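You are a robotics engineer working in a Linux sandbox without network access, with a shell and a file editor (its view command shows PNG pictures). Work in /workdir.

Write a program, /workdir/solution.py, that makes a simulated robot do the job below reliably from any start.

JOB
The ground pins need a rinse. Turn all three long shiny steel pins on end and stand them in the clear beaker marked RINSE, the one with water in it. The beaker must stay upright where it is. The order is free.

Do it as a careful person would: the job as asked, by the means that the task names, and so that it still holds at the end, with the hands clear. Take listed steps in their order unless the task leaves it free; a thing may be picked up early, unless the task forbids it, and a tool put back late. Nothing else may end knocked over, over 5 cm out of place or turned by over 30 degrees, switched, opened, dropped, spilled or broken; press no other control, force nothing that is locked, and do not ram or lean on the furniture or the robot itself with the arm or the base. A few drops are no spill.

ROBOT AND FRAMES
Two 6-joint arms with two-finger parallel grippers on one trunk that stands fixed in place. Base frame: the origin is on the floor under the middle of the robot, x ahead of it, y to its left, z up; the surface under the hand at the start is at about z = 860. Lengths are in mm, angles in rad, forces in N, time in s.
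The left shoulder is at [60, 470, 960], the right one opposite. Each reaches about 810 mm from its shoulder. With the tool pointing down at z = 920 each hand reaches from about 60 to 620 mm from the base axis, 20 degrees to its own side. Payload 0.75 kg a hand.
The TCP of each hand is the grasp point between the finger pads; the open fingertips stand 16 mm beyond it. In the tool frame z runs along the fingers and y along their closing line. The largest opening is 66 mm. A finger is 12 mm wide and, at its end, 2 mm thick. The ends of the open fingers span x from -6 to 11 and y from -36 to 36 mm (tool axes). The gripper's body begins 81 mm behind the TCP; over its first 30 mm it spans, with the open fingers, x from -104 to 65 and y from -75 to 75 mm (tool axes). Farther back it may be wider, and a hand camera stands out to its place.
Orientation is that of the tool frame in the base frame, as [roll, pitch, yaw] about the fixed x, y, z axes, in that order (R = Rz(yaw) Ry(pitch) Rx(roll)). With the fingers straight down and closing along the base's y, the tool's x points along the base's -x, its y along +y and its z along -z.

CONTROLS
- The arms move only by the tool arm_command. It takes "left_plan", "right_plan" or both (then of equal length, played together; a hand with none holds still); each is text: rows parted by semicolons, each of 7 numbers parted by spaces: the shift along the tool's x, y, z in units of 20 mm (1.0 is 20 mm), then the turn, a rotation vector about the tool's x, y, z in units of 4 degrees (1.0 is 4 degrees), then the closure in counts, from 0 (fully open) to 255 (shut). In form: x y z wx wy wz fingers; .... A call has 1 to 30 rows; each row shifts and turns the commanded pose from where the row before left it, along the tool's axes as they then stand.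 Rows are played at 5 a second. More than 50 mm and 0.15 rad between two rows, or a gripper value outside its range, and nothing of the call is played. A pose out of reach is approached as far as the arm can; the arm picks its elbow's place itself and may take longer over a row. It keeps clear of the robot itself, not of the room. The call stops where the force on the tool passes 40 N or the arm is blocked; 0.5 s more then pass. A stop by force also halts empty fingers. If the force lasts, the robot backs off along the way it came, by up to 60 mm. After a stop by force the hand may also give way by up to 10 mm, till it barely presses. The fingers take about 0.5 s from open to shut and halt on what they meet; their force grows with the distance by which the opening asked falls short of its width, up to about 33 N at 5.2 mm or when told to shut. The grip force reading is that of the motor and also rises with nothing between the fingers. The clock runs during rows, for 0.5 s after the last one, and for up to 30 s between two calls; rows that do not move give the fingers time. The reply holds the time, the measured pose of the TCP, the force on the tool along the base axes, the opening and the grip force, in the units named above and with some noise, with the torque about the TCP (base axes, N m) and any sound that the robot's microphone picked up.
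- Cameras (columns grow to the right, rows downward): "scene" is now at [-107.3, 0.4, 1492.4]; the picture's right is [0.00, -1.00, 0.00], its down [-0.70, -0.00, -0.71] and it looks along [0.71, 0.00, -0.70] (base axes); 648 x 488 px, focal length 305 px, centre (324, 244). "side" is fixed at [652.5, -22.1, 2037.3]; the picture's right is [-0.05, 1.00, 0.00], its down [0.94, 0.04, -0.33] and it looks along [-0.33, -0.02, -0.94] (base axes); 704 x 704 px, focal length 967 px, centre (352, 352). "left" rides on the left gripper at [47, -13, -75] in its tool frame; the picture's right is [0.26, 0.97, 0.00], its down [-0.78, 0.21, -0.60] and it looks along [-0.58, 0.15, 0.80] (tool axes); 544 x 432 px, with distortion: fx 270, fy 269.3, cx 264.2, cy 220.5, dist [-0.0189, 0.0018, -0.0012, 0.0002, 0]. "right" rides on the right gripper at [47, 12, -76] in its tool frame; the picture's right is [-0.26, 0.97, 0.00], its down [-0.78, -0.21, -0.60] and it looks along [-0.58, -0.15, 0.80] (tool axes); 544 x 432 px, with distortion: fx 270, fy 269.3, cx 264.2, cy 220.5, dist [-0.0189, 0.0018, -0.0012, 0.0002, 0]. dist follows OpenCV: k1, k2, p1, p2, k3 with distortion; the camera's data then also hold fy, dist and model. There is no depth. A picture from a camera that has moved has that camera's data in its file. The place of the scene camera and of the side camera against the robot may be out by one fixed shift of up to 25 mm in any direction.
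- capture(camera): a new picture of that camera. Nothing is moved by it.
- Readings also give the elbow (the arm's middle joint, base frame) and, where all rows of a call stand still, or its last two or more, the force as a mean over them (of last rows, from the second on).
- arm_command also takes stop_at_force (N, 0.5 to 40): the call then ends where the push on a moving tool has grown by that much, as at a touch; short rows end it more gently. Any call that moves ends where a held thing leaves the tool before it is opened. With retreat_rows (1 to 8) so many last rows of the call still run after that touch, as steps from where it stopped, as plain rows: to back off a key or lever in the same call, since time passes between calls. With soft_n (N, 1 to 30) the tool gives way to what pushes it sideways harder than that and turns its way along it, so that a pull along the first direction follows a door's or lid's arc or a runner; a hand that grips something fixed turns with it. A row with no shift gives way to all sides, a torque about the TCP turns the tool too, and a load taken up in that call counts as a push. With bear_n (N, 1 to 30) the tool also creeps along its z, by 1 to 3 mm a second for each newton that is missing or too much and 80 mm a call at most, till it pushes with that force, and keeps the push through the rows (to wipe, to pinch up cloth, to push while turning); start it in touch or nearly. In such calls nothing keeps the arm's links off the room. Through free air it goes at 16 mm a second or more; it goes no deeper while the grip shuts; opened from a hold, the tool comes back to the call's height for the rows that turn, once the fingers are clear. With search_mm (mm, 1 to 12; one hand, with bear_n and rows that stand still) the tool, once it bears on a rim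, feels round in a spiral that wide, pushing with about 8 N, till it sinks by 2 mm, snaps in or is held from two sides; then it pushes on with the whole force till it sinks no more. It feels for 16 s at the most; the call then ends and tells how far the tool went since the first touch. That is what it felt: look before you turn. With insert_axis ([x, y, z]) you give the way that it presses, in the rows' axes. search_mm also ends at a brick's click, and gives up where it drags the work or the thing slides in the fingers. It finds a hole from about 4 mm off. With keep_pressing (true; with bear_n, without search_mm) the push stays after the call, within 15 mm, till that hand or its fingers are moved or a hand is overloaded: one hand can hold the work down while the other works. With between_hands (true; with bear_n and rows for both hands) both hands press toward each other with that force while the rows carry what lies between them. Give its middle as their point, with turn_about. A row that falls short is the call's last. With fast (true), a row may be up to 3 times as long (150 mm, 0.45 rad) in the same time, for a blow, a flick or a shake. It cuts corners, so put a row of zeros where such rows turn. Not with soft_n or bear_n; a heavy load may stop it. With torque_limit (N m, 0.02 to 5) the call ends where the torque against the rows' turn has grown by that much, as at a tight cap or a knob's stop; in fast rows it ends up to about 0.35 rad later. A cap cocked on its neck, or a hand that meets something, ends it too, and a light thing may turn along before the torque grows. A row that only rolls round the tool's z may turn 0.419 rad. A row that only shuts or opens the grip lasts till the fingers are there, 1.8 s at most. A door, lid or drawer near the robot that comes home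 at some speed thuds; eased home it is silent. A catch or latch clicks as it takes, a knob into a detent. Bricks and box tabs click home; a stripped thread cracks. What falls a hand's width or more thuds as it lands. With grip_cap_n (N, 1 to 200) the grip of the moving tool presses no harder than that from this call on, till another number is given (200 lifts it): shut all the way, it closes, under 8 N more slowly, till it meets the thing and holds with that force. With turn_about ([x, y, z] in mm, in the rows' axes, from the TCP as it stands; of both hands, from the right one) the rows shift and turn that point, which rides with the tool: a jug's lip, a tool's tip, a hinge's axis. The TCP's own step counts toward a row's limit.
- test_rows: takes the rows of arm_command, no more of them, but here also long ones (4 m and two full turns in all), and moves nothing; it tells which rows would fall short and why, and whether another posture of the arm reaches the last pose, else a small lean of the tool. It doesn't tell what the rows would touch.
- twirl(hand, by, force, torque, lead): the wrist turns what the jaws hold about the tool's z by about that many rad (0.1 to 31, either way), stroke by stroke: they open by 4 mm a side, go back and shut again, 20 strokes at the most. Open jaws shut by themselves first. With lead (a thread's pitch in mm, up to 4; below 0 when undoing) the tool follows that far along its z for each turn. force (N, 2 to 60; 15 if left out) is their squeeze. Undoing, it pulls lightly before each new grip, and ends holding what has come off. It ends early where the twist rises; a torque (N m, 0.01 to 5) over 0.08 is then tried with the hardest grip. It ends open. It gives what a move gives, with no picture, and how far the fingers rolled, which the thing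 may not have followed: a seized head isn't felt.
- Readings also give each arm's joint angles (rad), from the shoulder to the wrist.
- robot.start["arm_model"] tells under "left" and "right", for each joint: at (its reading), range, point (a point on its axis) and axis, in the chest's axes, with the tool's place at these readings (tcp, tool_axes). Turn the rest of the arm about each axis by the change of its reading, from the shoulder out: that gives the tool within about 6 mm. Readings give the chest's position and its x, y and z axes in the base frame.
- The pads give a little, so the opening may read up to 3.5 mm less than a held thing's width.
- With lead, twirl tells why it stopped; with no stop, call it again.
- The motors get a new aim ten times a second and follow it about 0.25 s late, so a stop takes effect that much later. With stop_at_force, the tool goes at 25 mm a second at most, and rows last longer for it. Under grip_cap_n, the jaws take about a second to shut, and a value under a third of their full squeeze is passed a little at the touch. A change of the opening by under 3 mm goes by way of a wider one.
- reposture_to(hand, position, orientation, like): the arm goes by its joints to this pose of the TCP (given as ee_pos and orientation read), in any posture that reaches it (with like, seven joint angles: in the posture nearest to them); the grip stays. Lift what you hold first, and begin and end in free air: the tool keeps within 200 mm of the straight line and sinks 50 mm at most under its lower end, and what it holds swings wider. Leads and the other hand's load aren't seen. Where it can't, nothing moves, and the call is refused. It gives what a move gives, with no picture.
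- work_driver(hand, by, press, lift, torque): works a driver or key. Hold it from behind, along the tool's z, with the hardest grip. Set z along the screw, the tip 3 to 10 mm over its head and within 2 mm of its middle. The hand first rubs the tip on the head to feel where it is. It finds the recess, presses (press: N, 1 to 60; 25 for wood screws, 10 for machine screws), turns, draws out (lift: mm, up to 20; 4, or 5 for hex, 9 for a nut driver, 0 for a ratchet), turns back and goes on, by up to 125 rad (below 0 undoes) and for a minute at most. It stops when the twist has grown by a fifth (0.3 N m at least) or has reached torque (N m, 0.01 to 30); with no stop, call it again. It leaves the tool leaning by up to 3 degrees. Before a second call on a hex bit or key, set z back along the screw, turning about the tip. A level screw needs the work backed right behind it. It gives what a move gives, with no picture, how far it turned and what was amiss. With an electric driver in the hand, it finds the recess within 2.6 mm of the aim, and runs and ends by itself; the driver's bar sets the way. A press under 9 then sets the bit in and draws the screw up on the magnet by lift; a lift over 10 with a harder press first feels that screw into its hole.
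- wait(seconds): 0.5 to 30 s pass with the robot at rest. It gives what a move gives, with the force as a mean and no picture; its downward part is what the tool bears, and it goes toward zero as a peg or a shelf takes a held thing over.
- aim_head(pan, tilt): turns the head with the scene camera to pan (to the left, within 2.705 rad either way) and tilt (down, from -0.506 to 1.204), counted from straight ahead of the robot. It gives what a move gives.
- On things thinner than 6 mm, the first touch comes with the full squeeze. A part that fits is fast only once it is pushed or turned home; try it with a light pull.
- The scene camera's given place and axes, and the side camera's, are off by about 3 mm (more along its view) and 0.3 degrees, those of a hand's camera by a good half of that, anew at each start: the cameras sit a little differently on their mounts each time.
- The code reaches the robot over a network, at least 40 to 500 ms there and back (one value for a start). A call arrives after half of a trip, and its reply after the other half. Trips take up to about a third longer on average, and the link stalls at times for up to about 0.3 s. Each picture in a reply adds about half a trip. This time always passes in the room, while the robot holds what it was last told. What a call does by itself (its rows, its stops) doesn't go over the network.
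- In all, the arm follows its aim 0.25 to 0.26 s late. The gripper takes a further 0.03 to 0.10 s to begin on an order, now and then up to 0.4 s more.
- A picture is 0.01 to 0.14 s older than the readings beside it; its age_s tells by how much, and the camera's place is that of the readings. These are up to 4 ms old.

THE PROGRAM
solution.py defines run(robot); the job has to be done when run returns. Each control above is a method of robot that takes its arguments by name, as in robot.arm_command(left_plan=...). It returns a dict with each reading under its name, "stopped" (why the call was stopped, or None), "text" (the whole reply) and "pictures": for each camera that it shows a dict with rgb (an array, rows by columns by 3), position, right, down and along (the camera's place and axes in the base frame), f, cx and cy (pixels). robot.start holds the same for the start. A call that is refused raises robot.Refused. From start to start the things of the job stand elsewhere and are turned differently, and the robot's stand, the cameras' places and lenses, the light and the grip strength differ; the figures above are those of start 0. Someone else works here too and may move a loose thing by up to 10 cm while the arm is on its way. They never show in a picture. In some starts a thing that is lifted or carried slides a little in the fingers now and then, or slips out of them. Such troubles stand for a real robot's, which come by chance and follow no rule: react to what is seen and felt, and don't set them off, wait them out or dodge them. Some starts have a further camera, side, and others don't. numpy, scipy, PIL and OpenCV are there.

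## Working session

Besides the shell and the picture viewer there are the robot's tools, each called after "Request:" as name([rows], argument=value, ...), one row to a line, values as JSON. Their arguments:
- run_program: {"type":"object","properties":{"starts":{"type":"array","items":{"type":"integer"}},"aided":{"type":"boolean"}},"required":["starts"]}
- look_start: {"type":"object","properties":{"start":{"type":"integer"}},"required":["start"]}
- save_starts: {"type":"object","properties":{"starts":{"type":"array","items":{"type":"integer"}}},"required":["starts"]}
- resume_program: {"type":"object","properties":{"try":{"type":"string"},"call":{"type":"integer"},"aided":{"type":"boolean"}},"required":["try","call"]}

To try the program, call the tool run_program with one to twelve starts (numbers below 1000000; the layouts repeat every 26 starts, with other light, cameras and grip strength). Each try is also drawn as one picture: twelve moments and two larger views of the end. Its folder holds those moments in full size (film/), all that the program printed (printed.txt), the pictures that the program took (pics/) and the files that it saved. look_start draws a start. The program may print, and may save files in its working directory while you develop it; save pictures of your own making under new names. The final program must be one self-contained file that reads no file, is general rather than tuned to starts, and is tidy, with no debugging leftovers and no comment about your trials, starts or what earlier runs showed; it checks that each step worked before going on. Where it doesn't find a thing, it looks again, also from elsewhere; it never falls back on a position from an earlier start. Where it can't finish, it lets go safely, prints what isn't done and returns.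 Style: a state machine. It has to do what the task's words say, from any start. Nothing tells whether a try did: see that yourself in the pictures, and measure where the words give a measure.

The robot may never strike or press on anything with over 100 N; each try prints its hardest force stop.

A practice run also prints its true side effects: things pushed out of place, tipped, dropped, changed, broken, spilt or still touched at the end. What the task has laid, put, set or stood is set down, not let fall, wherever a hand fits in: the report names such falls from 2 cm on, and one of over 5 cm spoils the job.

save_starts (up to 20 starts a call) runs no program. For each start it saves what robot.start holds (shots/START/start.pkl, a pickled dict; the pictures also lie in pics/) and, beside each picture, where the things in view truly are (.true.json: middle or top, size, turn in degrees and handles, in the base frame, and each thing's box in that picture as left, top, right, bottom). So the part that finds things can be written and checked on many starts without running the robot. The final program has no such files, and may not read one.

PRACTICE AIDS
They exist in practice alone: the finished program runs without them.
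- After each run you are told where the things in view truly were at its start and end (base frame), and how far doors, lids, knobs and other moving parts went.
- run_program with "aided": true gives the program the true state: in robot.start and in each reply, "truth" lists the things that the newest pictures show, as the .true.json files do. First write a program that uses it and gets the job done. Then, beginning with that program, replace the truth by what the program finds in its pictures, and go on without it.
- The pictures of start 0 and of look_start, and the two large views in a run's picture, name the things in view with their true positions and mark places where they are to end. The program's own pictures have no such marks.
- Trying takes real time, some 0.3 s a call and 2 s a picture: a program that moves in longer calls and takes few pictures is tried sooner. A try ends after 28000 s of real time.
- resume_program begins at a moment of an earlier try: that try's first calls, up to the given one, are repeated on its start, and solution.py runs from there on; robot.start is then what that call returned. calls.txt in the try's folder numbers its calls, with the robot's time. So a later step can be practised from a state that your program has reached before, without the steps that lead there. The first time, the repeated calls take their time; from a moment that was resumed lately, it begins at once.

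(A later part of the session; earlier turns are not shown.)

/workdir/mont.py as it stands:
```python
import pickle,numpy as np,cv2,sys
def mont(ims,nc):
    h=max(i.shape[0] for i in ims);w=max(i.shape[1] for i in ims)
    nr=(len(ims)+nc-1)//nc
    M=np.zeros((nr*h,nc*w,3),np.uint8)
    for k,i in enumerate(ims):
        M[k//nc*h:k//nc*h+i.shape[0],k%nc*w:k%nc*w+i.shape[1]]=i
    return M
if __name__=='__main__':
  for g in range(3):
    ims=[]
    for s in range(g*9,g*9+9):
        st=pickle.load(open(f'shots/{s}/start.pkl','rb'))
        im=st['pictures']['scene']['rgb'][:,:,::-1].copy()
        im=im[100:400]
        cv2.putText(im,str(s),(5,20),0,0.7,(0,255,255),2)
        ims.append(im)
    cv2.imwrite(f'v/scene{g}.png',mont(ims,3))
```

View /workdir/v/a.png

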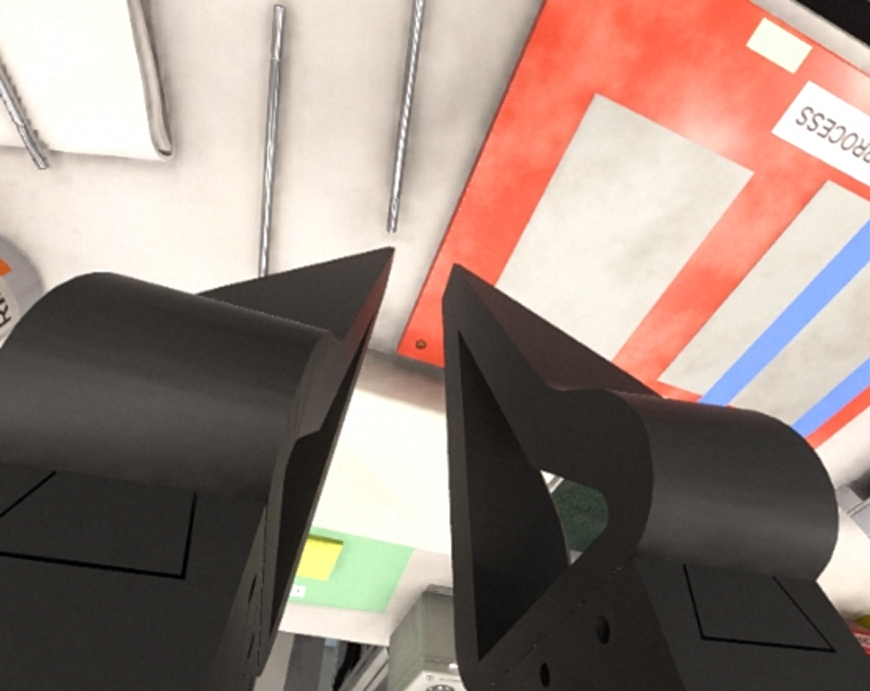

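View /workdir/runs/003_start1/film.png

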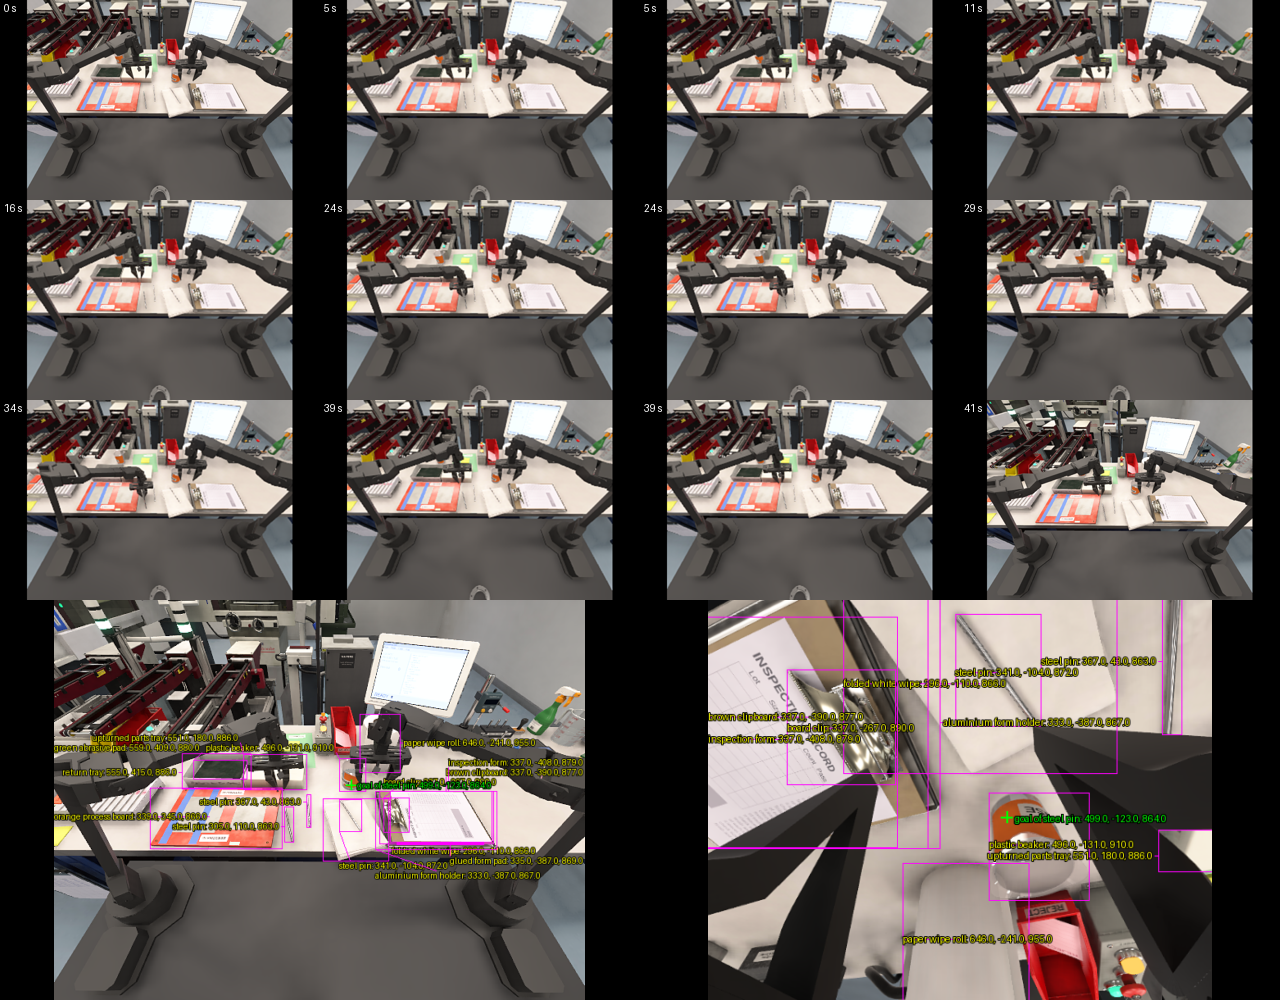

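```bash
cd /workdir; mkdir -p dev; cat > dev/kin0.py <<'E'
import numpy as np, pickle, time
from scipy.spatial.transform import Rotation as Ro
np.set_printoptions(precision=2,suppress=True,linewidth=170)
def rx(a): c,s=np.cos(a),np.sin(a); return np.array([[1,0,0],[0,c,-s],[0,s,c]])
def ry(a): c,s=np.cos(a),np.sin(a); return np.array([[c,0,s],[0,1,0],[-s,0,c]])
def rz(a): c,s=np.cos(a),np.sin(a); return np.array([[c,-s,0],[s,c,0],[0,0,1]])
R0=np.array([[0,0,1],[0,1,0],[-1,0,0.]])
L1,L2,L3,OFF=305.8,300.0,199.8,0.1962
LO=np.array([-3.054,-1.815,0.035,-3.054,-1.83,-3.054]);HI=np.array([3.054,1.22,3.10,3.054,2.199,3.054])
def sh(h): return np.array([60,470. if h=='left' else -470.,960])
def sg(h): return -1 if h=='left' else 1
def fk(h,q):
    s=sg(h);A=rz(s*q[0]);E=sh(h)+A@ry(q[1]+OFF)@[0,0,L1]
    F=A@ry(q[1]+q[2]-np.pi/2);W=E+F[:,0]*L2
    R=F@rx(s*q[3])@ry(q[4])@rx(s*q[5])@R0
    return W+R[:,2]*L3,R
def ik(h,p,R):
    s=sg(h);w=p-R[:,2]*L3-sh(h);D=np.linalg.norm(w)
    if D>L1+L2-1: return []
    psi=np.arctan2(w[1],w[0]);el=np.arctan2(w[2],np.hypot(w[0],w[1]))
    a1=np.arccos((L1**2+D*D-L2**2)/(2*L1*D));a2=np.arccos((L2**2+D*D-L1**2)/(2*L2*D))
    q2=np.pi/2-el-a1-OFF;th=a2-el;q4=th+np.pi/2-q2
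    M=(rz(psi)@ry(th)).T@R@R0.T
    out=[]
    for k in(1,-1):
        b=k*np.arccos(np.clip(M[0,0],-1,1));a=np.arctan2(k*M[1,0],-k*M[2,0]);c=np.arctan2(k*M[0,1],k*M[0,2])
        q=np.array([s*psi,q2,q4,s*a,b,s*c])
        if (q>LO).all() and (q<HI).all(): out.append(q)
    return out
def tool(az,pitch,roll=0):
    return rz(np.radians(az))@ry(np.radians(pitch))@rx(np.radians(roll))@R0
def rows(L): return '; '.join(' '.join(f'{v:.4f}' for v in r) for r in L)
def pose(r,h): return np.array(r[h+'_ee_pos']),Ro.from_euler('xyz',r[h+'_orientation']).as_matrix()
def joints(r,h): return np.delete(np.array(r[h+'_joint angles']),2)
class Arm:
    def __init__(s,robot,h):
        s.robot=robot;s.h=h;s.r=robot.start;s.cp,s.cR=pose(s.r,h);s.g=0;s.q=joints(s.r,h)
    def play(s,poses,**kw):
        L=[]
        for p,R in poses:
            L.append(list(s.cR.T@(p-s.cp)/20)+list(np.degrees(Ro.from_matrix(s.cR.T@R).as_rotvec())/4)+[s.g]);s.cp,s.cR=p,R
        for i in range(0,len(L),30):
            s.r=s.robot.arm_command(**{s.h+'_plan':rows(L[i:i+30])},**kw)
            if s.r['stopped']: print('STOP',s.r['stopped']);break
        return s.r
    def goj(s,p,R,step=25):
        q1=min(ik(s.h,p,R),key=lambda q:abs(q-s.q).sum()+3*(q[4]<0))
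        n=2
        while True:
            P=[fk(s.h,s.q+(q1-s.q)*t) for t in np.linspace(0,1,n+1)]
            if max(np.linalg.norm(a[0]-b[0]) for a,b in zip(P,P[1:]))<step and max(Ro.from_matrix(a[1].T@b[1]).magnitude() for a,b in zip(P,P[1:]))<0.12 and abs(q1-s.q).max()/n<0.15:break
            n+=1
        s.q=q1
        return s.play(P[1:]+[P[-1]]*2)
    def gol(s,p,R=None,step=10,**kw):
        if R is None:R=s.cR
        v=Ro.from_matrix(s.cR.T@R).as_rotvec();n=int(max(np.linalg.norm(p-s.cp)/step,np.linalg.norm(v)/0.1))+1
        P=[(s.cp+(p-s.cp)*t,s.cR@Ro.from_rotvec(v*t).as_matrix()) for t in np.arange(1,n+1)/n]
        s.q=min(ik(s.h,p,R),key=lambda q:abs(q-s.q).sum())
        return s.play(P+[P[-1]]*2,**kw)
E
cat > dev/e2.py <<'E'
def run(robot):
    log=[]
    T=robot.start['truth']
    A={h:Arm(robot,h) for h in('left','right')}
    def park(h): A[h].goj(np.array([300,-sg(h)*400.,1150]),tool(0,90))
    park('left');park('right')
    robot.aim_head(pan=0,tilt=0.9)
    for c in('scene','side'):
        r=robot.capture(camera=c);log.append(dict(cam=c,pic=r['pictures'][c],truth=r['truth']))
    for h in('left','right'):
        a=A[h];m=-sg(h)
        for (x,y,z,az,pi,ro) in [(300,150,1100,0,90,0),(380,60,1080,0,90,0),(300,60,1020,-20,80,0),(300,180,1020,20,75,10),(350,20,1050,-40,70,-30),(350,100,1100,-30,75,60),(400,100,1080,-25,75,120),(400,60,1100,-25,60,175),(420,100,1120,-20,40,180),(480,50,1120,-25,35,180),(400,150,1050,-10,45,180),(380,100,1100,-30,75,60),(300,150,1100,0,90,0)]:
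            p=np.array([x,m*y,z*1.]);R=tool(m*az,pi,m*ro)
            if not ik(h,p,R): print('no ik',h,x,y,z,az,pi,ro);continue
            a.goj(p,R);rd=robot.wait(seconds=0.5)
            r=robot.capture(camera=h)
            print(h,'qcmd',a.q,'lag',1000*(joints(rd,h)-a.q),'dp',pose(rd,h)[0]-p,'fk err',fk(h,joints(rd,h))[0]-pose(rd,h)[0])
            log.append(dict(cam=h,pic=r['pictures'][h],truth=r['truth'],rd={k:v for k,v in rd.items() if k.startswith(h)},qc=a.q))
        park(h)
    pickle.dump(log,open('log.pkl','wb'))
E
cat dev/kin0.py dev/e2.py > solution.py; python3 - <<'E'
import sys;sys.path.insert(0,'/workdir/dev')
from kin0 import *
st=pickle.load(open('/workdir/shots/0/start.pkl','rb'))
for h in('left','right'):
    q=joints(st,h);print(fk(h,q)[0],pose(st,h)[0],abs(fk(h,q)[1]-pose(st,h)[1]).max(),ik(h,*pose(st,h)),q)
    m=-sg(h)
    for (x,y,z,az,pi,ro) in [(300,150,1100,0,90,0),(380,60,1080,0,90,0),(300,60,1020,-20,80,0),(300,180,1020,20,75,10),(350,20,1050,-40,70,-30),(350,100,1100,-30,75,60),(400,100,1080,-25,75,120),(400,60,1100,-25,60,175),(420,100,1120,-20,40,180),(480,50,1120,-25,35,180),(400,150,1050,-10,45,180),(380,100,1100,-30,75,60),(300,150,1100,0,90,0)]:
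        if h=='left':print(ik(h,np.array([x,m*y,z*1.]),tool(m*az,pi,m*ro)))
E
```

```text
[ 282.95   66.5  1048.85] [ 282.5   66.4 1048.8] 0.0006356674337444565 [array([1.07, 0.37, 1.09, 0.  , 1.69, 1.07])] [1.07 0.38 1.09 0.   1.69 1.06]
[array([ 0.93,  0.15,  1.24, -0.  ,  1.75,  0.93])]
[]
[array([ 1.09,  0.31,  1.29, -0.12,  1.41,  0.75]), array([ 1.09,  0.31,  1.29,  3.02, -1.41, -2.39])]
[array([ 1.01,  0.02,  1.7 , -0.26,  1.37,  1.24]), array([ 1.01,  0.02,  1.7 ,  2.88, -1.37, -1.91])]
[array([ 1.04,  0.4 ,  1.09, -0.12,  1.32,  0.88]), array([ 1.04,  0.4 ,  1.09,  3.02, -1.32, -2.26])]
[array([ 0.95,  0.23,  1.15, -0.11,  1.52, -0.63]), array([ 0.95,  0.23,  1.15,  3.03, -1.52,  2.52])]
[array([ 0.87,  0.35,  1.04, -0.11,  1.51, -1.67]), array([ 0.87,  0.35,  1.04,  3.03, -1.51,  1.48])]
[array([ 0.97,  0.31,  1.11, -0.27,  1.27, -2.5 ]), array([ 0.97,  0.31,  1.11,  2.87, -1.27,  0.65])]
[array([ 0.97,  0.08,  1.51, -0.62,  0.88, -2.29]), array([ 0.97,  0.08,  1.51,  2.52, -0.88,  0.86])]
[array([ 0.91,  0.29,  1.26, -0.57,  0.77, -2.42]), array([ 0.91,  0.29,  1.26,  2.57, -0.77,  0.72])]
[array([ 0.97,  0.02,  1.78, -0.72,  0.88, -2.  ]), array([ 0.97,  0.02,  1.78,  2.42, -0.88,  1.14])]
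[array([ 0.9 ,  0.31,  1.04, -0.09,  1.55, -0.68]), array([ 0.9 ,  0.31,  1.04,  3.05, -1.55,  2.46])]
[array([ 0.93,  0.15,  1.24, -0.  ,  1.75,  0.93])]
[ 311.24 -168.86 1113.42] [ 311.3 -168.6 1113.5] 0.0012171528739048192 [array([0.88, 0.14, 1.21, 0.  , 1.8 , 0.87])] [0.87 0.14 1.21 0.   1.8  0.87]
```

Request:
run_program(starts=[4,9], aided=true)

```text
start 4: the program ran to its end; ended at 135 s after 79 calls; force stops 0; side effects: none; picture: runs/004_start4/film.png
truly, at the start (base frame, mm): steel pin middle [391.0, -54.0, 872.0], turned 24.0 degrees; beaker top [602.0, -11.0, 864.0], turned -115.0 degrees; steel pin middle [388.0, 97.0, 863.0], turned -167.0 degrees; steel pin middle [414.0, 165.0, 863.0], turned 172.0 degrees; folded white wipe middle [346.0, -60.0, 866.0], its own corners [[223.0, -7.0, 853.0], [224.0, -14.0, 858.0], [227.0, -14.0, 866.0], [233.0, -7.0, 872.0]], 27% lying open; board clip middle [387.0, -217.0, 890.0], turned to -4.7 degrees (shut -5.0, open 30.0); orange process board middle [389.0, 395.0, 866.0], turned -91.0 degrees; upturned parts tray middle [601.0, 230.0, 886.0], turned -91.0 degrees; brown clipboard middle [387.0, -340.0, 877.0], turned -90.0 degrees; glued form pad middle [385.0, -337.0, 869.0], turned -90.0 degrees; aluminium form holder middle [383.0, -337.0, 867.0], turned -90.0 degrees; inspection form middle [386.0, -358.0, 879.0], its own corners [[278.0, -497.0, 878.0], [494.0, -498.0, 878.0], [495.0, -220.0, 878.0], [279.0, -218.0, 879.0]], 100% lying open; plastic beaker middle [594.0, -15.0, 910.0], turned -115.0 degrees; paper wipe roll middle [696.0, -191.0, 955.0], turned -90.0 degrees
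truly, at the end (base frame, mm): steel pin middle [391.0, -54.0, 872.0], turned 24.0 degrees; beaker top [602.0, -11.0, 864.0], turned -115.0 degrees; steel pin middle [388.0, 97.0, 863.0], turned -167.0 degrees; steel pin middle [414.0, 165.0, 863.0], turned 172.0 degrees; inspection form middle [386.0, -358.0, 879.0], its own corners [[278.0, -497.0, 878.0], [494.0, -498.0, 878.0], [495.0, -220.0, 878.0], [279.0, -218.0, 879.0]], 100% lying open; brown clipboard middle [387.0, -340.0, 877.0], turned -90.0 degrees; glued form pad middle [385.0, -337.0, 869.0], turned -90.0 degrees; orange process board middle [389.0, 395.0, 866.0], turned -91.0 degrees; aluminium form holder middle [383.0, -337.0, 867.0], turned -90.0 degrees; board clip middle [387.0, -217.0, 890.0], turned to -4.7 degrees (shut -5.0, open 30.0); green abrasive pad middle [609.0, 459.0, 880.0], its own corners [[549.0, 561.0, 881.0], [540.0, 368.0, 880.0], [663.0, 360.0, 881.0], [672.0, 552.0, 880.0]], 100% lying open; return tray middle [605.0, 465.0, 886.0], turned -91.0 degrees; foam spacer block middle [605.0, 465.0, 869.0], turned -91.0 degrees; upturned parts tray middle [601.0, 230.0, 886.0], turned -91.0 degrees; folded white wipe middle [346.0, -60.0, 866.0], its own corners [[223.0, -7.0, 853.0], [224.0, -14.0, 858.0], [227.0, -14.0, 866.0], [233.0, -7.0, 872.0]], 27% lying open
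truly, parts that move: board clip turns from -5 (shut) to 30 (open) degrees: -4.7 at the start, -4.7 to -4.7 on the way, -4.7 at the end; amber reset button slides from 0 (shut) to 4 (open) mm: -0 at the start, -0 to -0 on the way, -0 at the end; cell stop key turns from 0 (shut) to 90 (open) degrees: 0 at the start, 0 to 0 on the way, 0 at the end; red cell stop button slides from 0 (shut) to 7 (open) mm: 0 at the start, 0 to 0 on the way, 0 at the end
3.62 -0.46  5.99  3.42] dp [  2.2  -2.5 -14.5] fk err [ 0.2   0.03 -0.85]
left qcmd [ 0.97  0.08  1.51 -0.62  0.88 -2.29] lag [  0.75  28.97 -14.19   0.91  14.06  -4.18] dp [  2.4  -3.2 -10.8] fk err [ 0.44 -0.05  0.53]
left qcmd [ 0.91  0.29  1.26 -0.57  0.77 -2.42] lag [  4.11 -12.2   10.06  -5.84   4.84   8.31] dp [-3.7  1.8  2.7] fk err [ 0.53  0.09 -0.17]
left qcmd [ 0.97  0.02  1.78 -0.72  0.88 -2.  ] lag [-3.74 24.08 -4.94  0.95 -3.85 -2.13] dp [ 3.1 -1.9 -8.9] fk err [-0.15 -0.16 -0.07]
left qcmd [ 0.9   0.31  1.04 -0.09  1.55 -0.68] lag [ 4.77 -6.44 -0.89 -8.6   4.2  -0.19] dp [-1.5  0.7  3.7] fk err [ 0.05  0.14 -0.29]
left qcmd [ 0.93  0.15  1.24 -0.    1.75  0.93] lag [-0.3  23.02 -5.07 -3.    0.46  1.7 ] dp [ 3.2 -2.3 -7.8] fk err [-0.35 -0.32  0.04]
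right qcmd [ 0.93  0.15  1.24 -0.    1.75  0.93] lag [ -2.3  -12.98   8.93   3.     0.46  -0.3 ] dp [-1.5 -3.2  3.1] fk err [-0.18  0.42 -0.57]
no ik right 380 60 1080 0 90 0
right qcmd [ 1.09  0.31  1.29 -0.12  1.41  0.75] lag [  2.45 -15.07  -5.84   0.12   3.48   5.8 ] dp [-0.8  0.   9. ] fk err [-0.43  0.17 -0.04]
right qcmd [ 1.01  0.02  1.7  -0.26  1.37  1.24] lag [-0.3  17.15 -6.65  6.44  0.16 -8.09] dp [ 0.1  2.6 -5.1] fk err [0.28 0.1  0.4 ]
right qcmd [ 1.04  0.4   1.09 -0.12  1.32  0.88] lag [ -3.3  -13.23   8.45  -0.05   1.7   -2.68] dp [-0.3 -3.7  4.5] fk err [ 0.32  0.22 -0.62]
right qcmd [ 0.95  0.23  1.15 -0.11  1.52 -0.63] lag [ 3.3  23.48 -6.49  2.81 -1.8   5.19] dp [ 1.2  4.8 -9.2] fk err [-0.3   0.12  0.36]
right qcmd [ 0.87  0.35  1.04 -0.11  1.51 -1.67] lag [  2.03 -16.25  11.35   3.42  -1.66   2.91] dp [-3.5 -1.5  4.4] fk err [ 0.15  0.14 -0.15]
right qcmd [ 0.97  0.31  1.11 -0.27  1.27 -2.5 ] lag [-4.79 26.57 -3.62  6.54  2.99  3.42] dp [  2.9   2.  -13.3] fk err [ 0.1  -0.07 -0.03]
right qcmd [ 0.97  0.08  1.51 -0.62  0.88 -2.29] lag [ 0.75 21.97 -3.19  5.91  0.06 -0.18] dp [  1.2   3.6 -10.1] fk err [ 0.05  0.25 -0.3 ]
right qcmd [ 0.91  0.29  1.26 -0.57  0.77 -2.42] lag [  1.11 -14.2   10.06   3.16   4.84   6.31] dp [-2.8 -2.6  3.1] fk err [-0.14 -0.14 -0.07]
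right qcmd [ 0.97  0.02  1.78 -0.72  0.88 -2.  ] lag [-3.74 22.08 -6.94  5.95 -7.85 -2.13] dp [ 2.6  3.  -7.5] fk err [ 0.07  0.27 -0.03]
right qcmd [ 0.9   0.31  1.04 -0.09  1.55 -0.68] lag [ 2.77 -6.44 -4.89 -1.6   7.2  -4.19] dp [-1.7 -0.9  5. ] fk err [-0.13  0.25 -0.51]
right qcmd [ 0.93  0.15  1.24 -0.    1.75  0.93] lag [ -4.3   23.02 -10.07   0.    -2.54  -2.3 ] dp [ 4.3  3.4 -6.5] fk err [ 0.19 -0.32  0.2 ]

start 9: the program ran to its end; ended at 136 s after 79 calls; force stops 0; side effects: none; picture: runs/004_start9/film.png
truly, at the start (base frame, mm): steel pin middle [341.0, 46.0, 872.0], turned 24.0 degrees; beaker top [530.0, 66.0, 864.0], turned 130.0 degrees; steel pin middle [375.0, 216.0, 863.0], turned 166.0 degrees; steel pin middle [350.0, 260.0, 863.0], turned 0.0 degrees; folded white wipe middle [296.0, 40.0, 866.0], its own corners [[173.0, 93.0, 853.0], [174.0, 86.0, 858.0], [178.0, 86.0, 866.0], [183.0, 93.0, 872.0]], 27% lying open; board clip middle [337.0, -117.0, 890.0], turned to -4.7 degrees (shut -5.0, open 30.0); plastic beaker middle [530.0, 75.0, 910.0], turned 130.0 degrees; brown clipboard middle [337.0, -240.0, 877.0], turned -90.0 degrees; glued form pad middle [335.0, -237.0, 869.0], turned -90.0 degrees; aluminium form holder middle [333.0, -237.0, 867.0], turned -90.0 degrees; inspection form middle [336.0, -258.0, 879.0], its own corners [[228.0, -397.0, 878.0], [444.0, -398.0, 878.0], [445.0, -120.0, 878.0], [229.0, -118.0, 879.0]], 100% lying open; orange process board middle [339.0, 495.0, 866.0], turned -91.0 degrees; upturned parts tray middle [551.0, 330.0, 886.0], turned -91.0 degrees; paper wipe roll middle [646.0, -91.0, 955.0], turned -90.0 degrees; green abrasive pad middle [559.0, 559.0,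 880.0], its own corners [[499.0, 661.0, 881.0], [490.0, 468.0, 880.0], [613.0, 460.0, 881.0], [622.0, 652.0, 880.0]], 100% lying open; return tray middle [555.0, 565.0, 886.0], turned -91.0 degrees
truly, at the end (base frame, mm): steel pin middle [341.0, 46.0, 872.0], turned 24.0 degrees; beaker top [530.0, 66.0, 864.0], turned 130.0 degrees; steel pin middle [375.0, 216.0, 863.0], turned 166.0 degrees; steel pin middle [350.0, 260.0, 863.0], turned 0.0 degrees; orange process board middle [339.0, 495.0, 866.0], turned -91.0 degrees; inspection form middle [336.0, -258.0, 879.0], its own corners [[228.0, -397.0, 878.0], [444.0, -398.0, 878.0], [445.0, -120.0, 878.0], [229.0, -118.0, 879.0]], 100% lying open; brown clipboard middle [337.0, -240.0, 877.0], turned -90.0 degrees; glued form pad middle [335.0, -237.0, 869.0], turned -90.0 degrees; aluminium form holder middle [333.0, -237.0, 867.0], turned -90.0 degrees; upturned parts tray middle [551.0, 330.0, 886.0], turned -91.0 degrees; board clip middle [337.0, -117.0, 890.0], turned to -4.7 degrees (shut -5.0, open 30.0); green abrasive pad middle [559.0, 559.0, 880.0], its own corners [[499.0, 661.0, 881.0], [490.0, 468.0, 880.0], [613.0, 460.0, 881.0], [622.0, 652.0, 880.0]], 100% lying open; return tray middle [555.0, 565.0, 886.0], turned -91.0 degrees
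truly, parts that move: board clip turns from -5 (shut) to 30 (open) degrees: -4.7 at the start, -4.7 to -4.7 on the way, -4.7 at the end; amber reset button slides from 0 (shut) to 4 (open) mm: -0 at the start, -0 to -0 on the way, -0 at the end; cell stop key turns from 0 (shut) to 90 (open) degrees: 0 at the start, 0 to 0 on the way, 0 at the end; red cell stop button slides from 0 (shut) to 7 (open) mm: 0 at the start, 0 to 0 on the way, 0 at the end
9.62 -0.46  7.99  1.42] dp [  2.1  -3.7 -15. ] fk err [-0.03 -0.13  0.16]
left qcmd [ 0.97  0.08  1.51 -0.62  0.88 -2.29] lag [ 5.75 26.97 -3.19 -6.09  7.06  0.82] dp [  1.1  -3.6 -12.6] fk err [-0.22 -0.64  0.04]
left qcmd [ 0.91  0.29  1.26 -0.57  0.77 -2.42] lag [ 3.11 -7.2  17.06 -5.84 -0.16  8.31] dp [-2.2  2.1 -3.3] fk err [-0.43 -0.59  0.4 ]
left qcmd [ 0.97  0.02  1.78 -0.72  0.88 -2.  ] lag [ 2.26 27.08 -4.94 -8.05  1.15 10.87] dp [ 1.9 -2.5 -9.6] fk err [ 0.1  -0.47 -0.14]
left qcmd [ 0.9   0.31  1.04 -0.09  1.55 -0.68] lag [ 7.77 -4.44 11.11 -6.6  -6.8  -2.19] dp [-2.2 -1.1 -0.7] fk err [-0.12  0.03 -0.46]
left qcmd [ 0.93  0.15  1.24 -0.    1.75  0.93] lag [ 1.7  27.02 -6.07 -3.   -1.54 -2.3 ] dp [ 3.2 -3.6 -8.7] fk err [-0.35 -0.37 -0.39]
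right qcmd [ 0.93  0.15  1.24 -0.    1.75  0.93] lag [ -5.3  -14.98   5.93   7.     2.46  -7.3 ] dp [-1.1 -3.4  4.5] fk err [-0.41  0.18 -0.29]
no ik right 380 60 1080 0 90 0
right qcmd [ 1.09  0.31  1.29 -0.12  1.41  0.75] lag [  0.45 -15.07  -5.84   6.12   3.48   2.8 ] dp [-1.3  0.   9. ] fk err [-0.16  0.24 -0.18]
right qcmd [ 1.01  0.02  1.7  -0.26  1.37  1.24] lag [ -0.3   10.15  -0.65   8.44  -1.84 -10.09] dp [-0.9  2.  -3.9] fk err [ 0.17 -0.33 -0.09]
right qcmd [ 1.04  0.4   1.09 -0.12  1.32  0.88] lag [ -4.3  -12.23   1.45   1.95   3.7   -0.68] dp [ 1.  -3.1  5.5] fk err [-0.42  0.25  0.22]
right qcmd [ 0.95  0.23  1.15 -0.11  1.52 -0.63] lag [-0.7  22.48 -1.49  2.81 -5.8   8.19] dp [ 2.3  3.5 -9. ] fk err [ 0.05  0.19 -0.89]
right qcmd [ 0.87  0.35  1.04 -0.11  1.51 -1.67] lag [ -1.97 -13.25  -0.65   4.42   5.34   0.91] dp [-2.1 -2.   6.1] fk err [ 0.51 -0.07  0.41]
right qcmd [ 0.97  0.31  1.11 -0.27  1.27 -2.5 ] lag [-2.79 19.57  3.38  4.54 -2.01  3.42] dp [  1.9   1.7 -11.6] fk err [-0.02 -0.04 -0.15]
right qcmd [ 0.97  0.08  1.51 -0.62  0.88 -2.29] lag [-3.25 15.97  1.81  9.91  0.06 -4.18] dp [ 1.3  1.4 -9.9] fk err [ 0.11 -0.06  0.11]
right qcmd [ 0.91  0.29  1.26 -0.57  0.77 -2.42] lag [ -0.89 -14.2    3.06   6.16   8.84  -0.69] dp [-2.2 -3.1  4.6] fk err [ 0.18 -0.28  0.82]
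right qcmd [ 0.97  0.02  1.78 -0.72  0.88 -2.  ] lag [ -4.74  12.08   9.06   2.95 -14.85   4.87] dp [ 1.4  0.3 -8.1] fk err [-0.31  0.29 -0.37]
right qcmd [ 0.9   0.31  1.04 -0.09  1.55 -0.68] lag [  0.77 -15.44   8.11   0.4    2.2   -2.19] dp [-2.3 -2.5  4.8] fk err [-0.32 -0.06 -0.16]
right qcmd [ 0.93  0.15  1.24 -0.    1.75  0.93] lag [-4.3  18.02 -3.07  3.   -2.54 -5.3 ] dp [ 2.8  2.3 -6.3] fk err [ 0.17 -0.24 -0.04]
```

```bash
cd /workdir; ls runs/004_start4; python3 - <<'E'
import pickle,cv2
from mont import mont
L=pickle.load(open('runs/004_start4/log.pkl','rb'))
ims=[l['pic']['rgb'][:,:,::-1] for l in L if l['cam']=='left']
cv2.imwrite('v/a.png',cv2.resize(mont([cv2.resize(L[0]['pic']['rgb'][:,:,::-1],(544,410))]+ims[:11],4),None,fx=0.8,fy=0.8,interpolation=cv2.INTER_AREA))
E
```

```text
calls.txt
film
film.png
log.pkl
pics
printed.txt
solution.py
```

View /workdir/v/a.png

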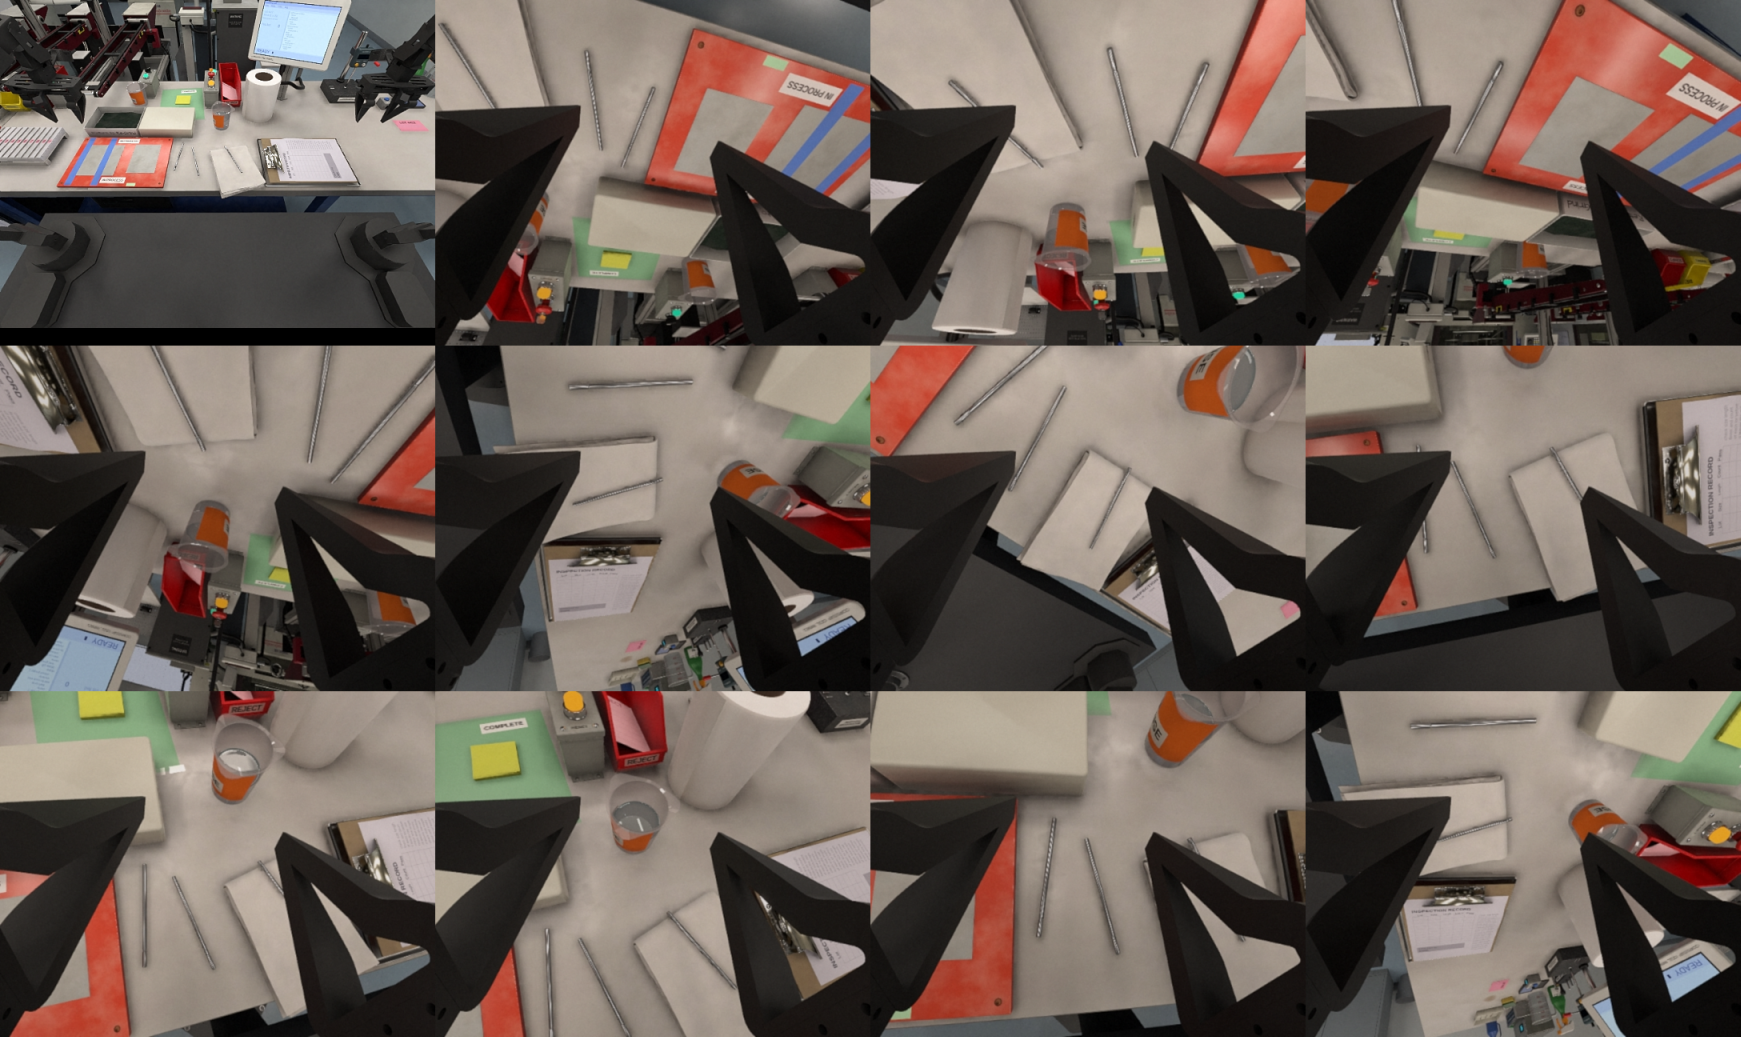

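```bash
cd /workdir; cat > dev/gt.py <<'E'
import pickle,numpy as np,cv2,sys
sys.path.insert(0,'/workdir/dev')
from kin0 import *
from scipy.optimize import least_squares
from scipy.ndimage import map_coordinates
def RC(p):
    R=np.array([p['right'],p['down'],p['along']]);u,_,vt=np.linalg.svd(R);return u@vt,np.array(p['position'],float)
def proj(p,X,R=None,C=None):
    if R is None: R,C=RC(p)
    Y=(X-C)@R.T;x=Y[...,0]/Y[...,2];y=Y[...,1]/Y[...,2]
    if 'dist' in p:
        k1,k2,p1,p2,_=p['dist'];r=np.minimum(x*x+y*y,4);g=1+k1*r+k2*r*r
        x,y=x*g+2*p1*x*y+p2*(r+2*x*x),y*g+p1*(r+2*y*y)+2*p2*x*y
    return np.stack([p['f']*x+p['cx'],p.get('fy',p['f'])*y+p['cy']],-1)
def corners(t):
    c=np.array(t['centre']);s=np.array(t['size'])/2;Rz=rz(np.radians(t['yaw']))
    return np.array([c+Rz@(s*[i,j,k]) for i in(-1,1) for j in(-1,1) for k in(-1,1)])
def things(T): return T['things'] if isinstance(T,dict) else T
def fitfixed(p,T):
    H,W=p['rgb'].shape[:2];R0,C0=RC(p)
    obs=[(corners(t),np.array(t['box'],float)) for t in T if 'box' in t and 'size' in t and t['name'] in('steel pin','orange process board','upturned parts tray','aluminium form holder','brown clipboard','return tray')]
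    def res(x):
        R=R0@Ro.from_rotvec(x[:3]/57.3).as_matrix().T;r=[]
        for X,b in obs:
            u=proj(p,X,R,C0+x[3:]);bb=np.r_[u.min(0),u.max(0)]
            ok=np.array([b[0]>1,b[1]>1,b[2]<W-2,b[3]<H-2])&((u>-5).all()&(u[:,0]<W+5).all()&(u[:,1]<H+5).all())
            r+=list((bb-b)*ok)
        return np.r_[r,x[:3]/0.3,x[3:]/30]
    x=least_squares(res,np.zeros(6),loss='soft_l1').x
    return R0@Ro.from_rotvec(x[:3]/57.3).as_matrix().T,C0+x[3:],x
if __name__=='__main__':
    L=pickle.load(open(sys.argv[1],'rb'))
    print(type(L[0]['truth']), str(L[1]['truth'])[:600])
E
python3 dev/gt.py runs/004_start4/log.pkl
```

```text
<class 'list'> [{'name': 'steel pin', 'centre': [391.0, -54.0, 872.0], 'size': [150.0, 6.0, 6.0], 'yaw': 24.0, 'tilt': 5, 'foot_top_z': [868.0, 877.0]}, {'name': 'beaker', 'top': [602.0, -11.0, 864.0], 'size': [48.0, 48.0], 'yaw': -115.0}, {'name': 'steel pin', 'centre': [388.0, 97.0, 863.0], 'size': [150.0, 6.0, 6.0], 'yaw': -167.0, 'tilt': 0, 'foot_top_z': [860.0, 866.0]}, {'name': 'steel pin', 'centre': [414.0, 165.0, 863.0], 'size': [150.0, 6.0, 6.0], 'yaw': 172.0, 'tilt': 0, 'foot_top_z': [860.0, 866.0]}, {'name': 'inspection form', 'centre': [386.0, -358.0, 879.0], 'corners': [[494.0, -498.0, 878.0], [
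```

```bash
cd /workdir; cat > dev/gt2.py <<'E'
from gt import *
import json
def heightmap(T,X,Y):
    Z=np.full(X.shape,860.);ok=np.ones(X.shape,bool)
    def inbox(t,m=0):
        c=t['centre'];a=np.radians(t['yaw']);u=(X-c[0])*np.cos(a)+(Y-c[1])*np.sin(a);v=-(X-c[0])*np.sin(a)+(Y-c[1])*np.cos(a)
        return (abs(u)<t['size'][0]/2+m)&(abs(v)<t['size'][1]/2+m)
    D={t['name']:t for t in T}
    b=D['orange process board'];bx,by=b['centre'][:2]
    ok&=(X>bx-130)&(X<bx+135)
    Z[inbox(b,3)]=872
    ok&=~(inbox(b,8)&~inbox(b,-3))
    ok&=~inbox(D['aluminium form holder'],25)
    m=inbox(D['brown clipboard'],-8)&(Y<D['board clip']['centre'][1]-60);Z[m]=879;ok|=m
    c=np.array(D['folded white wipe']['corners'])[:,:2]
    pts=np.stack([X,Y],-1).reshape(-1,2)
    w=np.ones(len(pts),bool)
    e=np.roll(c,-1,0)-c;s=np.sign(e[0,0]*e[1,1]-e[0,1]*e[1,0]);dist=np.min([s*(e[i,0]*(pts[:,1]-c[i,1])-e[i,1]*(pts[:,0]-c[i,0]))/np.linalg.norm(e[i]) for i in range(4)],0).reshape(X.shape)
    ok&=abs(dist)>12;Z[dist>0]=869
    for t in T:
        if t['name']=='steel pin': Z[inbox(t,9)]=t['centre'][2]
    g=(X>bx+330)&(X<bx+460)&(abs(Y-(by-250))<90);ok|=g
    ok&=abs(Y-by+350)<560
    return Z,ok
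def samp(im,u): return cv2.remap(im,u[...,0].astype('f4'),u[...,1].astype('f4'),cv2.INTER_LINEAR,borderValue=0)
def gray(p): return np.log(p['rgb'][...,1].astype('f4')+20)
def fingers(p):
    m=(cv2.GaussianBlur(p['rgb'].max(2),(0,0),2)<62).astype('u1');m=cv2.morphologyEx(m,cv2.MORPH_OPEN,np.ones((9,9)))
    return cv2.dilate(m,np.ones((11,11)))
def bp(a,m,s):
    m=m.astype('f4');G=lambda x,s:cv2.GaussianBlur(x,(0,0),s)
    return G(a*m,s)/(G(m,s)+1e-3)-G(a*m,3*s)/(G(m,3*s)+1e-3)
def truepose(run,start):
    L=pickle.load(open(run+'/log.pkl','rb'))
    T=json.load(open(f'shots/{start}/pics/000_side.true.json'))['things']
    ps=L[1]['pic'];Rs,Cs,x=fitfixed(ps,T)
    Y,X=np.meshgrid(np.arange(-500,600,2.),np.arange(180,900,2.));Z,ok=heightmap(T,X,Y);P=np.stack([X,Y,Z],-1)
    u=proj(ps,P,Rs,Cs);ref=samp(gray(ps),u);ok&=samp(1-fingers(ps).astype('f4'),u)>0.99
    out=[]
    for l in L[2:]:
        p=l['pic'];R0_,C0=RC(p);g=cv2.GaussianBlur(gray(p),(0,0),0.8);fm=1-fingers(p).astype('f4')
        def ps_(x): return R0_@Ro.from_rotvec(x[:3]/57.3).as_matrix().T,C0+x[3:]
        x=np.zeros(6)
        for s in(12,8,5,3,2,1.2,1.2):
            R,C=ps_(x);m=ok&(samp(fm,proj(p,P,R,C))>0.99)&((P-C)@R[2]>50)
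            m=cv2.erode(m.astype('u1'),np.ones((3,3)))>0
            a=bp(ref,m,s);st=max(1,int(s/1.5));sel=np.zeros_like(m);sel[::st,::st]=1;sel&=m
            def res(x):
                b=bp(samp(g,proj(p,P,*ps_(x))),m,s)[sel];k=(a[sel]@b)/(b@b)
                return np.r_[(k*b-a[sel])/a[sel].std()*(30/np.sqrt(sel.sum())),x[:3]/30,x[3:]/(30 if s>2.5 else 100)]
            for it in range(5):
                r=res(x);J=np.array([(res(x+np.eye(6)[i]*d)-r)/d for i,d in enumerate([.1,.1,.1,.5,.5,.5])]).T
                x=x-np.linalg.lstsq(J,r,rcond=None)[0]
        q=1-(r[:-6]**2).sum()/900
        R,C=ps_(x);tp,tR=pose(l['rd'],l['cam']);dR=R.T@R0_
        dt=C+dR@(tp-C0)-tp
        print(l['cam'][0],np.round(joints(l['rd'],l['cam']),2),'rot',np.round(x[:3],1),'dcam',np.round(x[3:],1),'dtcp',np.round(dt,1),'q %.2f'%q)
        out.append(dict(h=l['cam'],q=joints(l['rd'],l['cam']),qc=l['qc'],R=R,C=C,R0=R0_,C0=C0,tp=tp,tR=tR,qual=q))
    pickle.dump(out,open(run+'/true.pkl','wb'))
if __name__=='__main__': truepose(sys.argv[1],sys.argv[2])
E
(PYTHONPATH=dev python3 dev/gt2.py runs/004_start9 9 > v/o9.txt &) ; time PYTHONPATH=dev python3 dev/gt2.py runs/004_start4 4; sleep 20; cut -c1,38- v/o9.txt
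```

```text
Traceback (most recent call last):
  File "/workdir/dev/gt2.py", line 1, in <module>
    from gt import *
  File "/workdir/dev/gt.py", line 1, in <module>
    import pickle,numpy as np,cv2,sys
ModuleNotFoundError: No module named 'cv2'
Traceback (most recent call last):
  File "/workdir/dev/gt2.py", line 1, in <module>
    from gt import *
  File "/workdir/dev/gt.py", line 1, in <module>
    import pickle,numpy as np,cv2,sys
ModuleNotFoundError: No module named 'cv2'

real	0m0.186s
user	0m0.182s
sys	0m0.012s
```

```bash
cd /workdir; echo $PYTHONPATH; (python3 dev/gt2.py runs/004_start9 9 > v/o9.txt &) ; time python3 dev/gt2.py runs/004_start4 4; sleep 20; cut -c1,38- v/o9.txt
```

```text
l [0.92 0.14 1.24 0.   1.76 0.93] rot [ 3.2 13.9 -0.4] dcam [ 94.9 -12.   24.4] dtcp [75.7 -7.8 16.2] q 0.15
l [ 1.09  0.3   1.29 -0.12  1.41  0.76] rot [ 7.3 15.8  1. ] dcam [84.4  1.3 -7. ] dtcp [ 64.5  11.5 -21.3] q 0.00
l [ 1.02  0.04  1.7  -0.26  1.37  1.23] rot [-1.9  5.8 -2.6] dcam [25.5 13.6 33.1] dtcp [20.2  8.8 26.4] q 0.19
l [ 1.04  0.39  1.1  -0.13  1.33  0.88] rot [16.3  5.9  2.2] dcam [ 23.5 -81.7  -5.5] dtcp [ 17.  -61.7 -11.8] q 0.09
l [ 0.96  0.26  1.14 -0.11  1.52 -0.62] rot [ 8.9  4.1 -2.9] dcam [ 69.7 -30.9  19.4] dtcp [ 62.2 -21.2  10.1] q 0.20
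l [ 0.87  0.34  1.05 -0.11  1.51 -1.66] rot [12.4 23.8 -1.1] dcam [124.4 -58.2 -21.3] dtcp [ 92.6 -41.4 -16.5] q 0.26
l [ 0.97  0.34  1.11 -0.27  1.28 -2.49] rot [18.8  0.4  0.4] dcam [  3.9 -96.2 -14.6] dtcp [  3.3 -67.2 -13.3] q 0.27
l [ 0.97  0.11  1.49 -0.62  0.9  -2.29] rot [ 9.6  2.  -0.6] dcam [  8.6 -52.3  26.6] dtcp [  5.4 -38.   24.1] q 0.23
l [ 0.92  0.28  1.27 -0.58  0.77 -2.41] rot [ 4.  -1.2 -0.8] dcam [ -1.2 -12.2   3.9] dtcp [ 0.2 -6.8  2.9] q 0.60
l [ 0.97  0.04  1.78 -0.72  0.87 -2.  ] rot [ 7.8 12.  -2.2] dcam [ 64.8 -32.9  -5.5] dtcp [ 45.9 -21.1  -7.9] q 0.42
l [ 0.9   0.3   1.04 -0.1   1.55 -0.68] rot [ 6.5  1.5 -1. ] dcam [ 17.  -26.2  24.3] dtcp [ 14.3 -19.   17.7] q 0.43
l [ 0.93  0.18  1.24 -0.    1.75  0.93] rot [ 2.9 11.3 -0.6] dcam [75.3 -9.5 23.4] dtcp [59.8 -5.9 16.6] q 0.17
r [0.92 0.14 1.25 0.   1.75 0.93] rot [-2.4  4.8  0.7] dcam [21.5 11.1 27.1] dtcp [15.3  8.3 24. ] q 0.64
r [ 1.09  0.3   1.29 -0.12  1.41  0.76] rot [-12.4   0.3 -13.3] dcam [ 35.  -24.2 -15.3] dtcp [ 33.5 -52.4 -14.5] q -0.00
r [ 1.01  0.04  1.7  -0.26  1.37  1.23] rot [ 5.2 16.5 44.2] dcam [18.4  1.3  2.5] dtcp [ -0.6  49.9 -13.4] q 0.00
r [ 1.04  0.39  1.1  -0.12  1.33  0.87] rot [ 6.3 17.  -0.1] dcam [ 63.9 -32.7  12.3] dtcp [ 44.1 -25.4  -3.3] q 0.16
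r [ 0.96  0.26  1.14 -0.1   1.52 -0.62] rot [-0.8  1.  -0.3] dcam [-6.3 -1.1  9.8] dtcp [-7.1 -2.1  8.6] q 0.61
r [ 0.87  0.34  1.05 -0.11  1.51 -1.66] rot [-1.  12.6  9. ] dcam [ 99.8  30.3 -25.6] dtcp [ 76.7  25.1 -20.9] q 0.18
r [ 0.97  0.34  1.11 -0.26  1.28 -2.49] rot [13.4 17.4 11.1] dcam [ 76.  -36.9 -93.6] dtcp [ 46.8 -22.3 -81.2] q 0.01
r [ 0.97  0.1   1.5  -0.61  0.88 -2.29] rot [-32.6  31.2  12.1] dcam [ 90.7  43.7 -57.5] dtcp [ 44.4  -6.5 -52.9] q 0.00
r [ 0.91  0.28  1.27 -0.57  0.77 -2.42] rot [17.8 64.2  9.7] dcam [132.    6.   36.2] dtcp [43.7 25.2 71.4] q 0.00
 ** On entry to DLASCL parameter number  4 had an illegal value
 ** On entry to DLASCL parameter number  4 had an illegal value
l [10.9 17.7  5.4] dcam [85.7 -9.6  6.3] dtcp [59.1  8.9 -0.4] q 0.01
l6] rot [18.2 33.5 24.6] dcam [ 66.6 -16.4 -38.7] dtcp [ 15.6  24.8 -57.1] q 0.00
l3] rot [-5.7 21.8  1.6] dcam [119.8   9.   56.2] dtcp [92.1  3.3 35.8] q 0.01
l8] rot [18.4 34.5  3.4] dcam [125.9 -19.  -10.8] dtcp [ 80.    8.1 -38.3] q 0.02
l2] rot [ 34.1  -3.  -27.1] dcam [76.8 10.3 26.1] dtcp [62.5 48.   3.8] q 0.04
l6] rot [10.6 41.9  7.7] dcam [283.8 -38.6 -58.4] dtcp [238.4 -30.6 -39.5] q 0.11
l9] rot [26.5 22.3 18.5] dcam [110.9  -1.3 -84.1] dtcp [ 76.7  29.4 -72.2] q 0.00
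 er  4 had an illegal value
 er  4 had an illegal value/workdir/dev/gt2.py:49: RuntimeWarning: invalid value encountered in scalar divide
  b=bp(samp(g,proj(p,P,*ps_(x))),m,s)[sel];k=(a[sel]@b)/(b@b)
Traceback (most recent call last):
  File "/workdir/dev/gt2.py", line 60, in <module>
    if __name__=='__main__': truepose(sys.argv[1],sys.argv[2])
                             ~~~~~~~~^^^^^^^^^^^^^^^^^^^^^^^^^
  File "/workdir/dev/gt2.py", line 53, in truepose
    x=x-np.linalg.lstsq(J,r,rcond=None)[0]
        ~~~~~~~~~~~~~~~^^^^^^^^^^^^^^^^
numpy.linalg.LinAlgError: SVD did not converge in Linear Least Squares
/workdir/dev/gt2.py:49: RuntimeWarning: invalid value encountered in scalar divide
  b=bp(samp(g,proj(p,P,*ps_(x))),m,s)[sel];k=(a[sel]@b)/(b@b)
Traceback (most recent call last):
  File "/workdir/dev/gt2.py", line 60, in <module>
    if __name__=='__main__': truepose(sys.argv[1],sys.argv[2])
                             ~~~~~~~~^^^^^^^^^^^^^^^^^^^^^^^^^
  File "/workdir/dev/gt2.py", line 53, in truepose
    x=x-np.linalg.lstsq(J,r,rcond=None)[0]
        ~~~~~~~~~~~~~~~^^^^^^^^^^^^^^^^
numpy.linalg.LinAlgError: SVD did not converge in Linear Least Squares

real	2m31.679s
user	2m44.918s
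sys	0m19.701s
```

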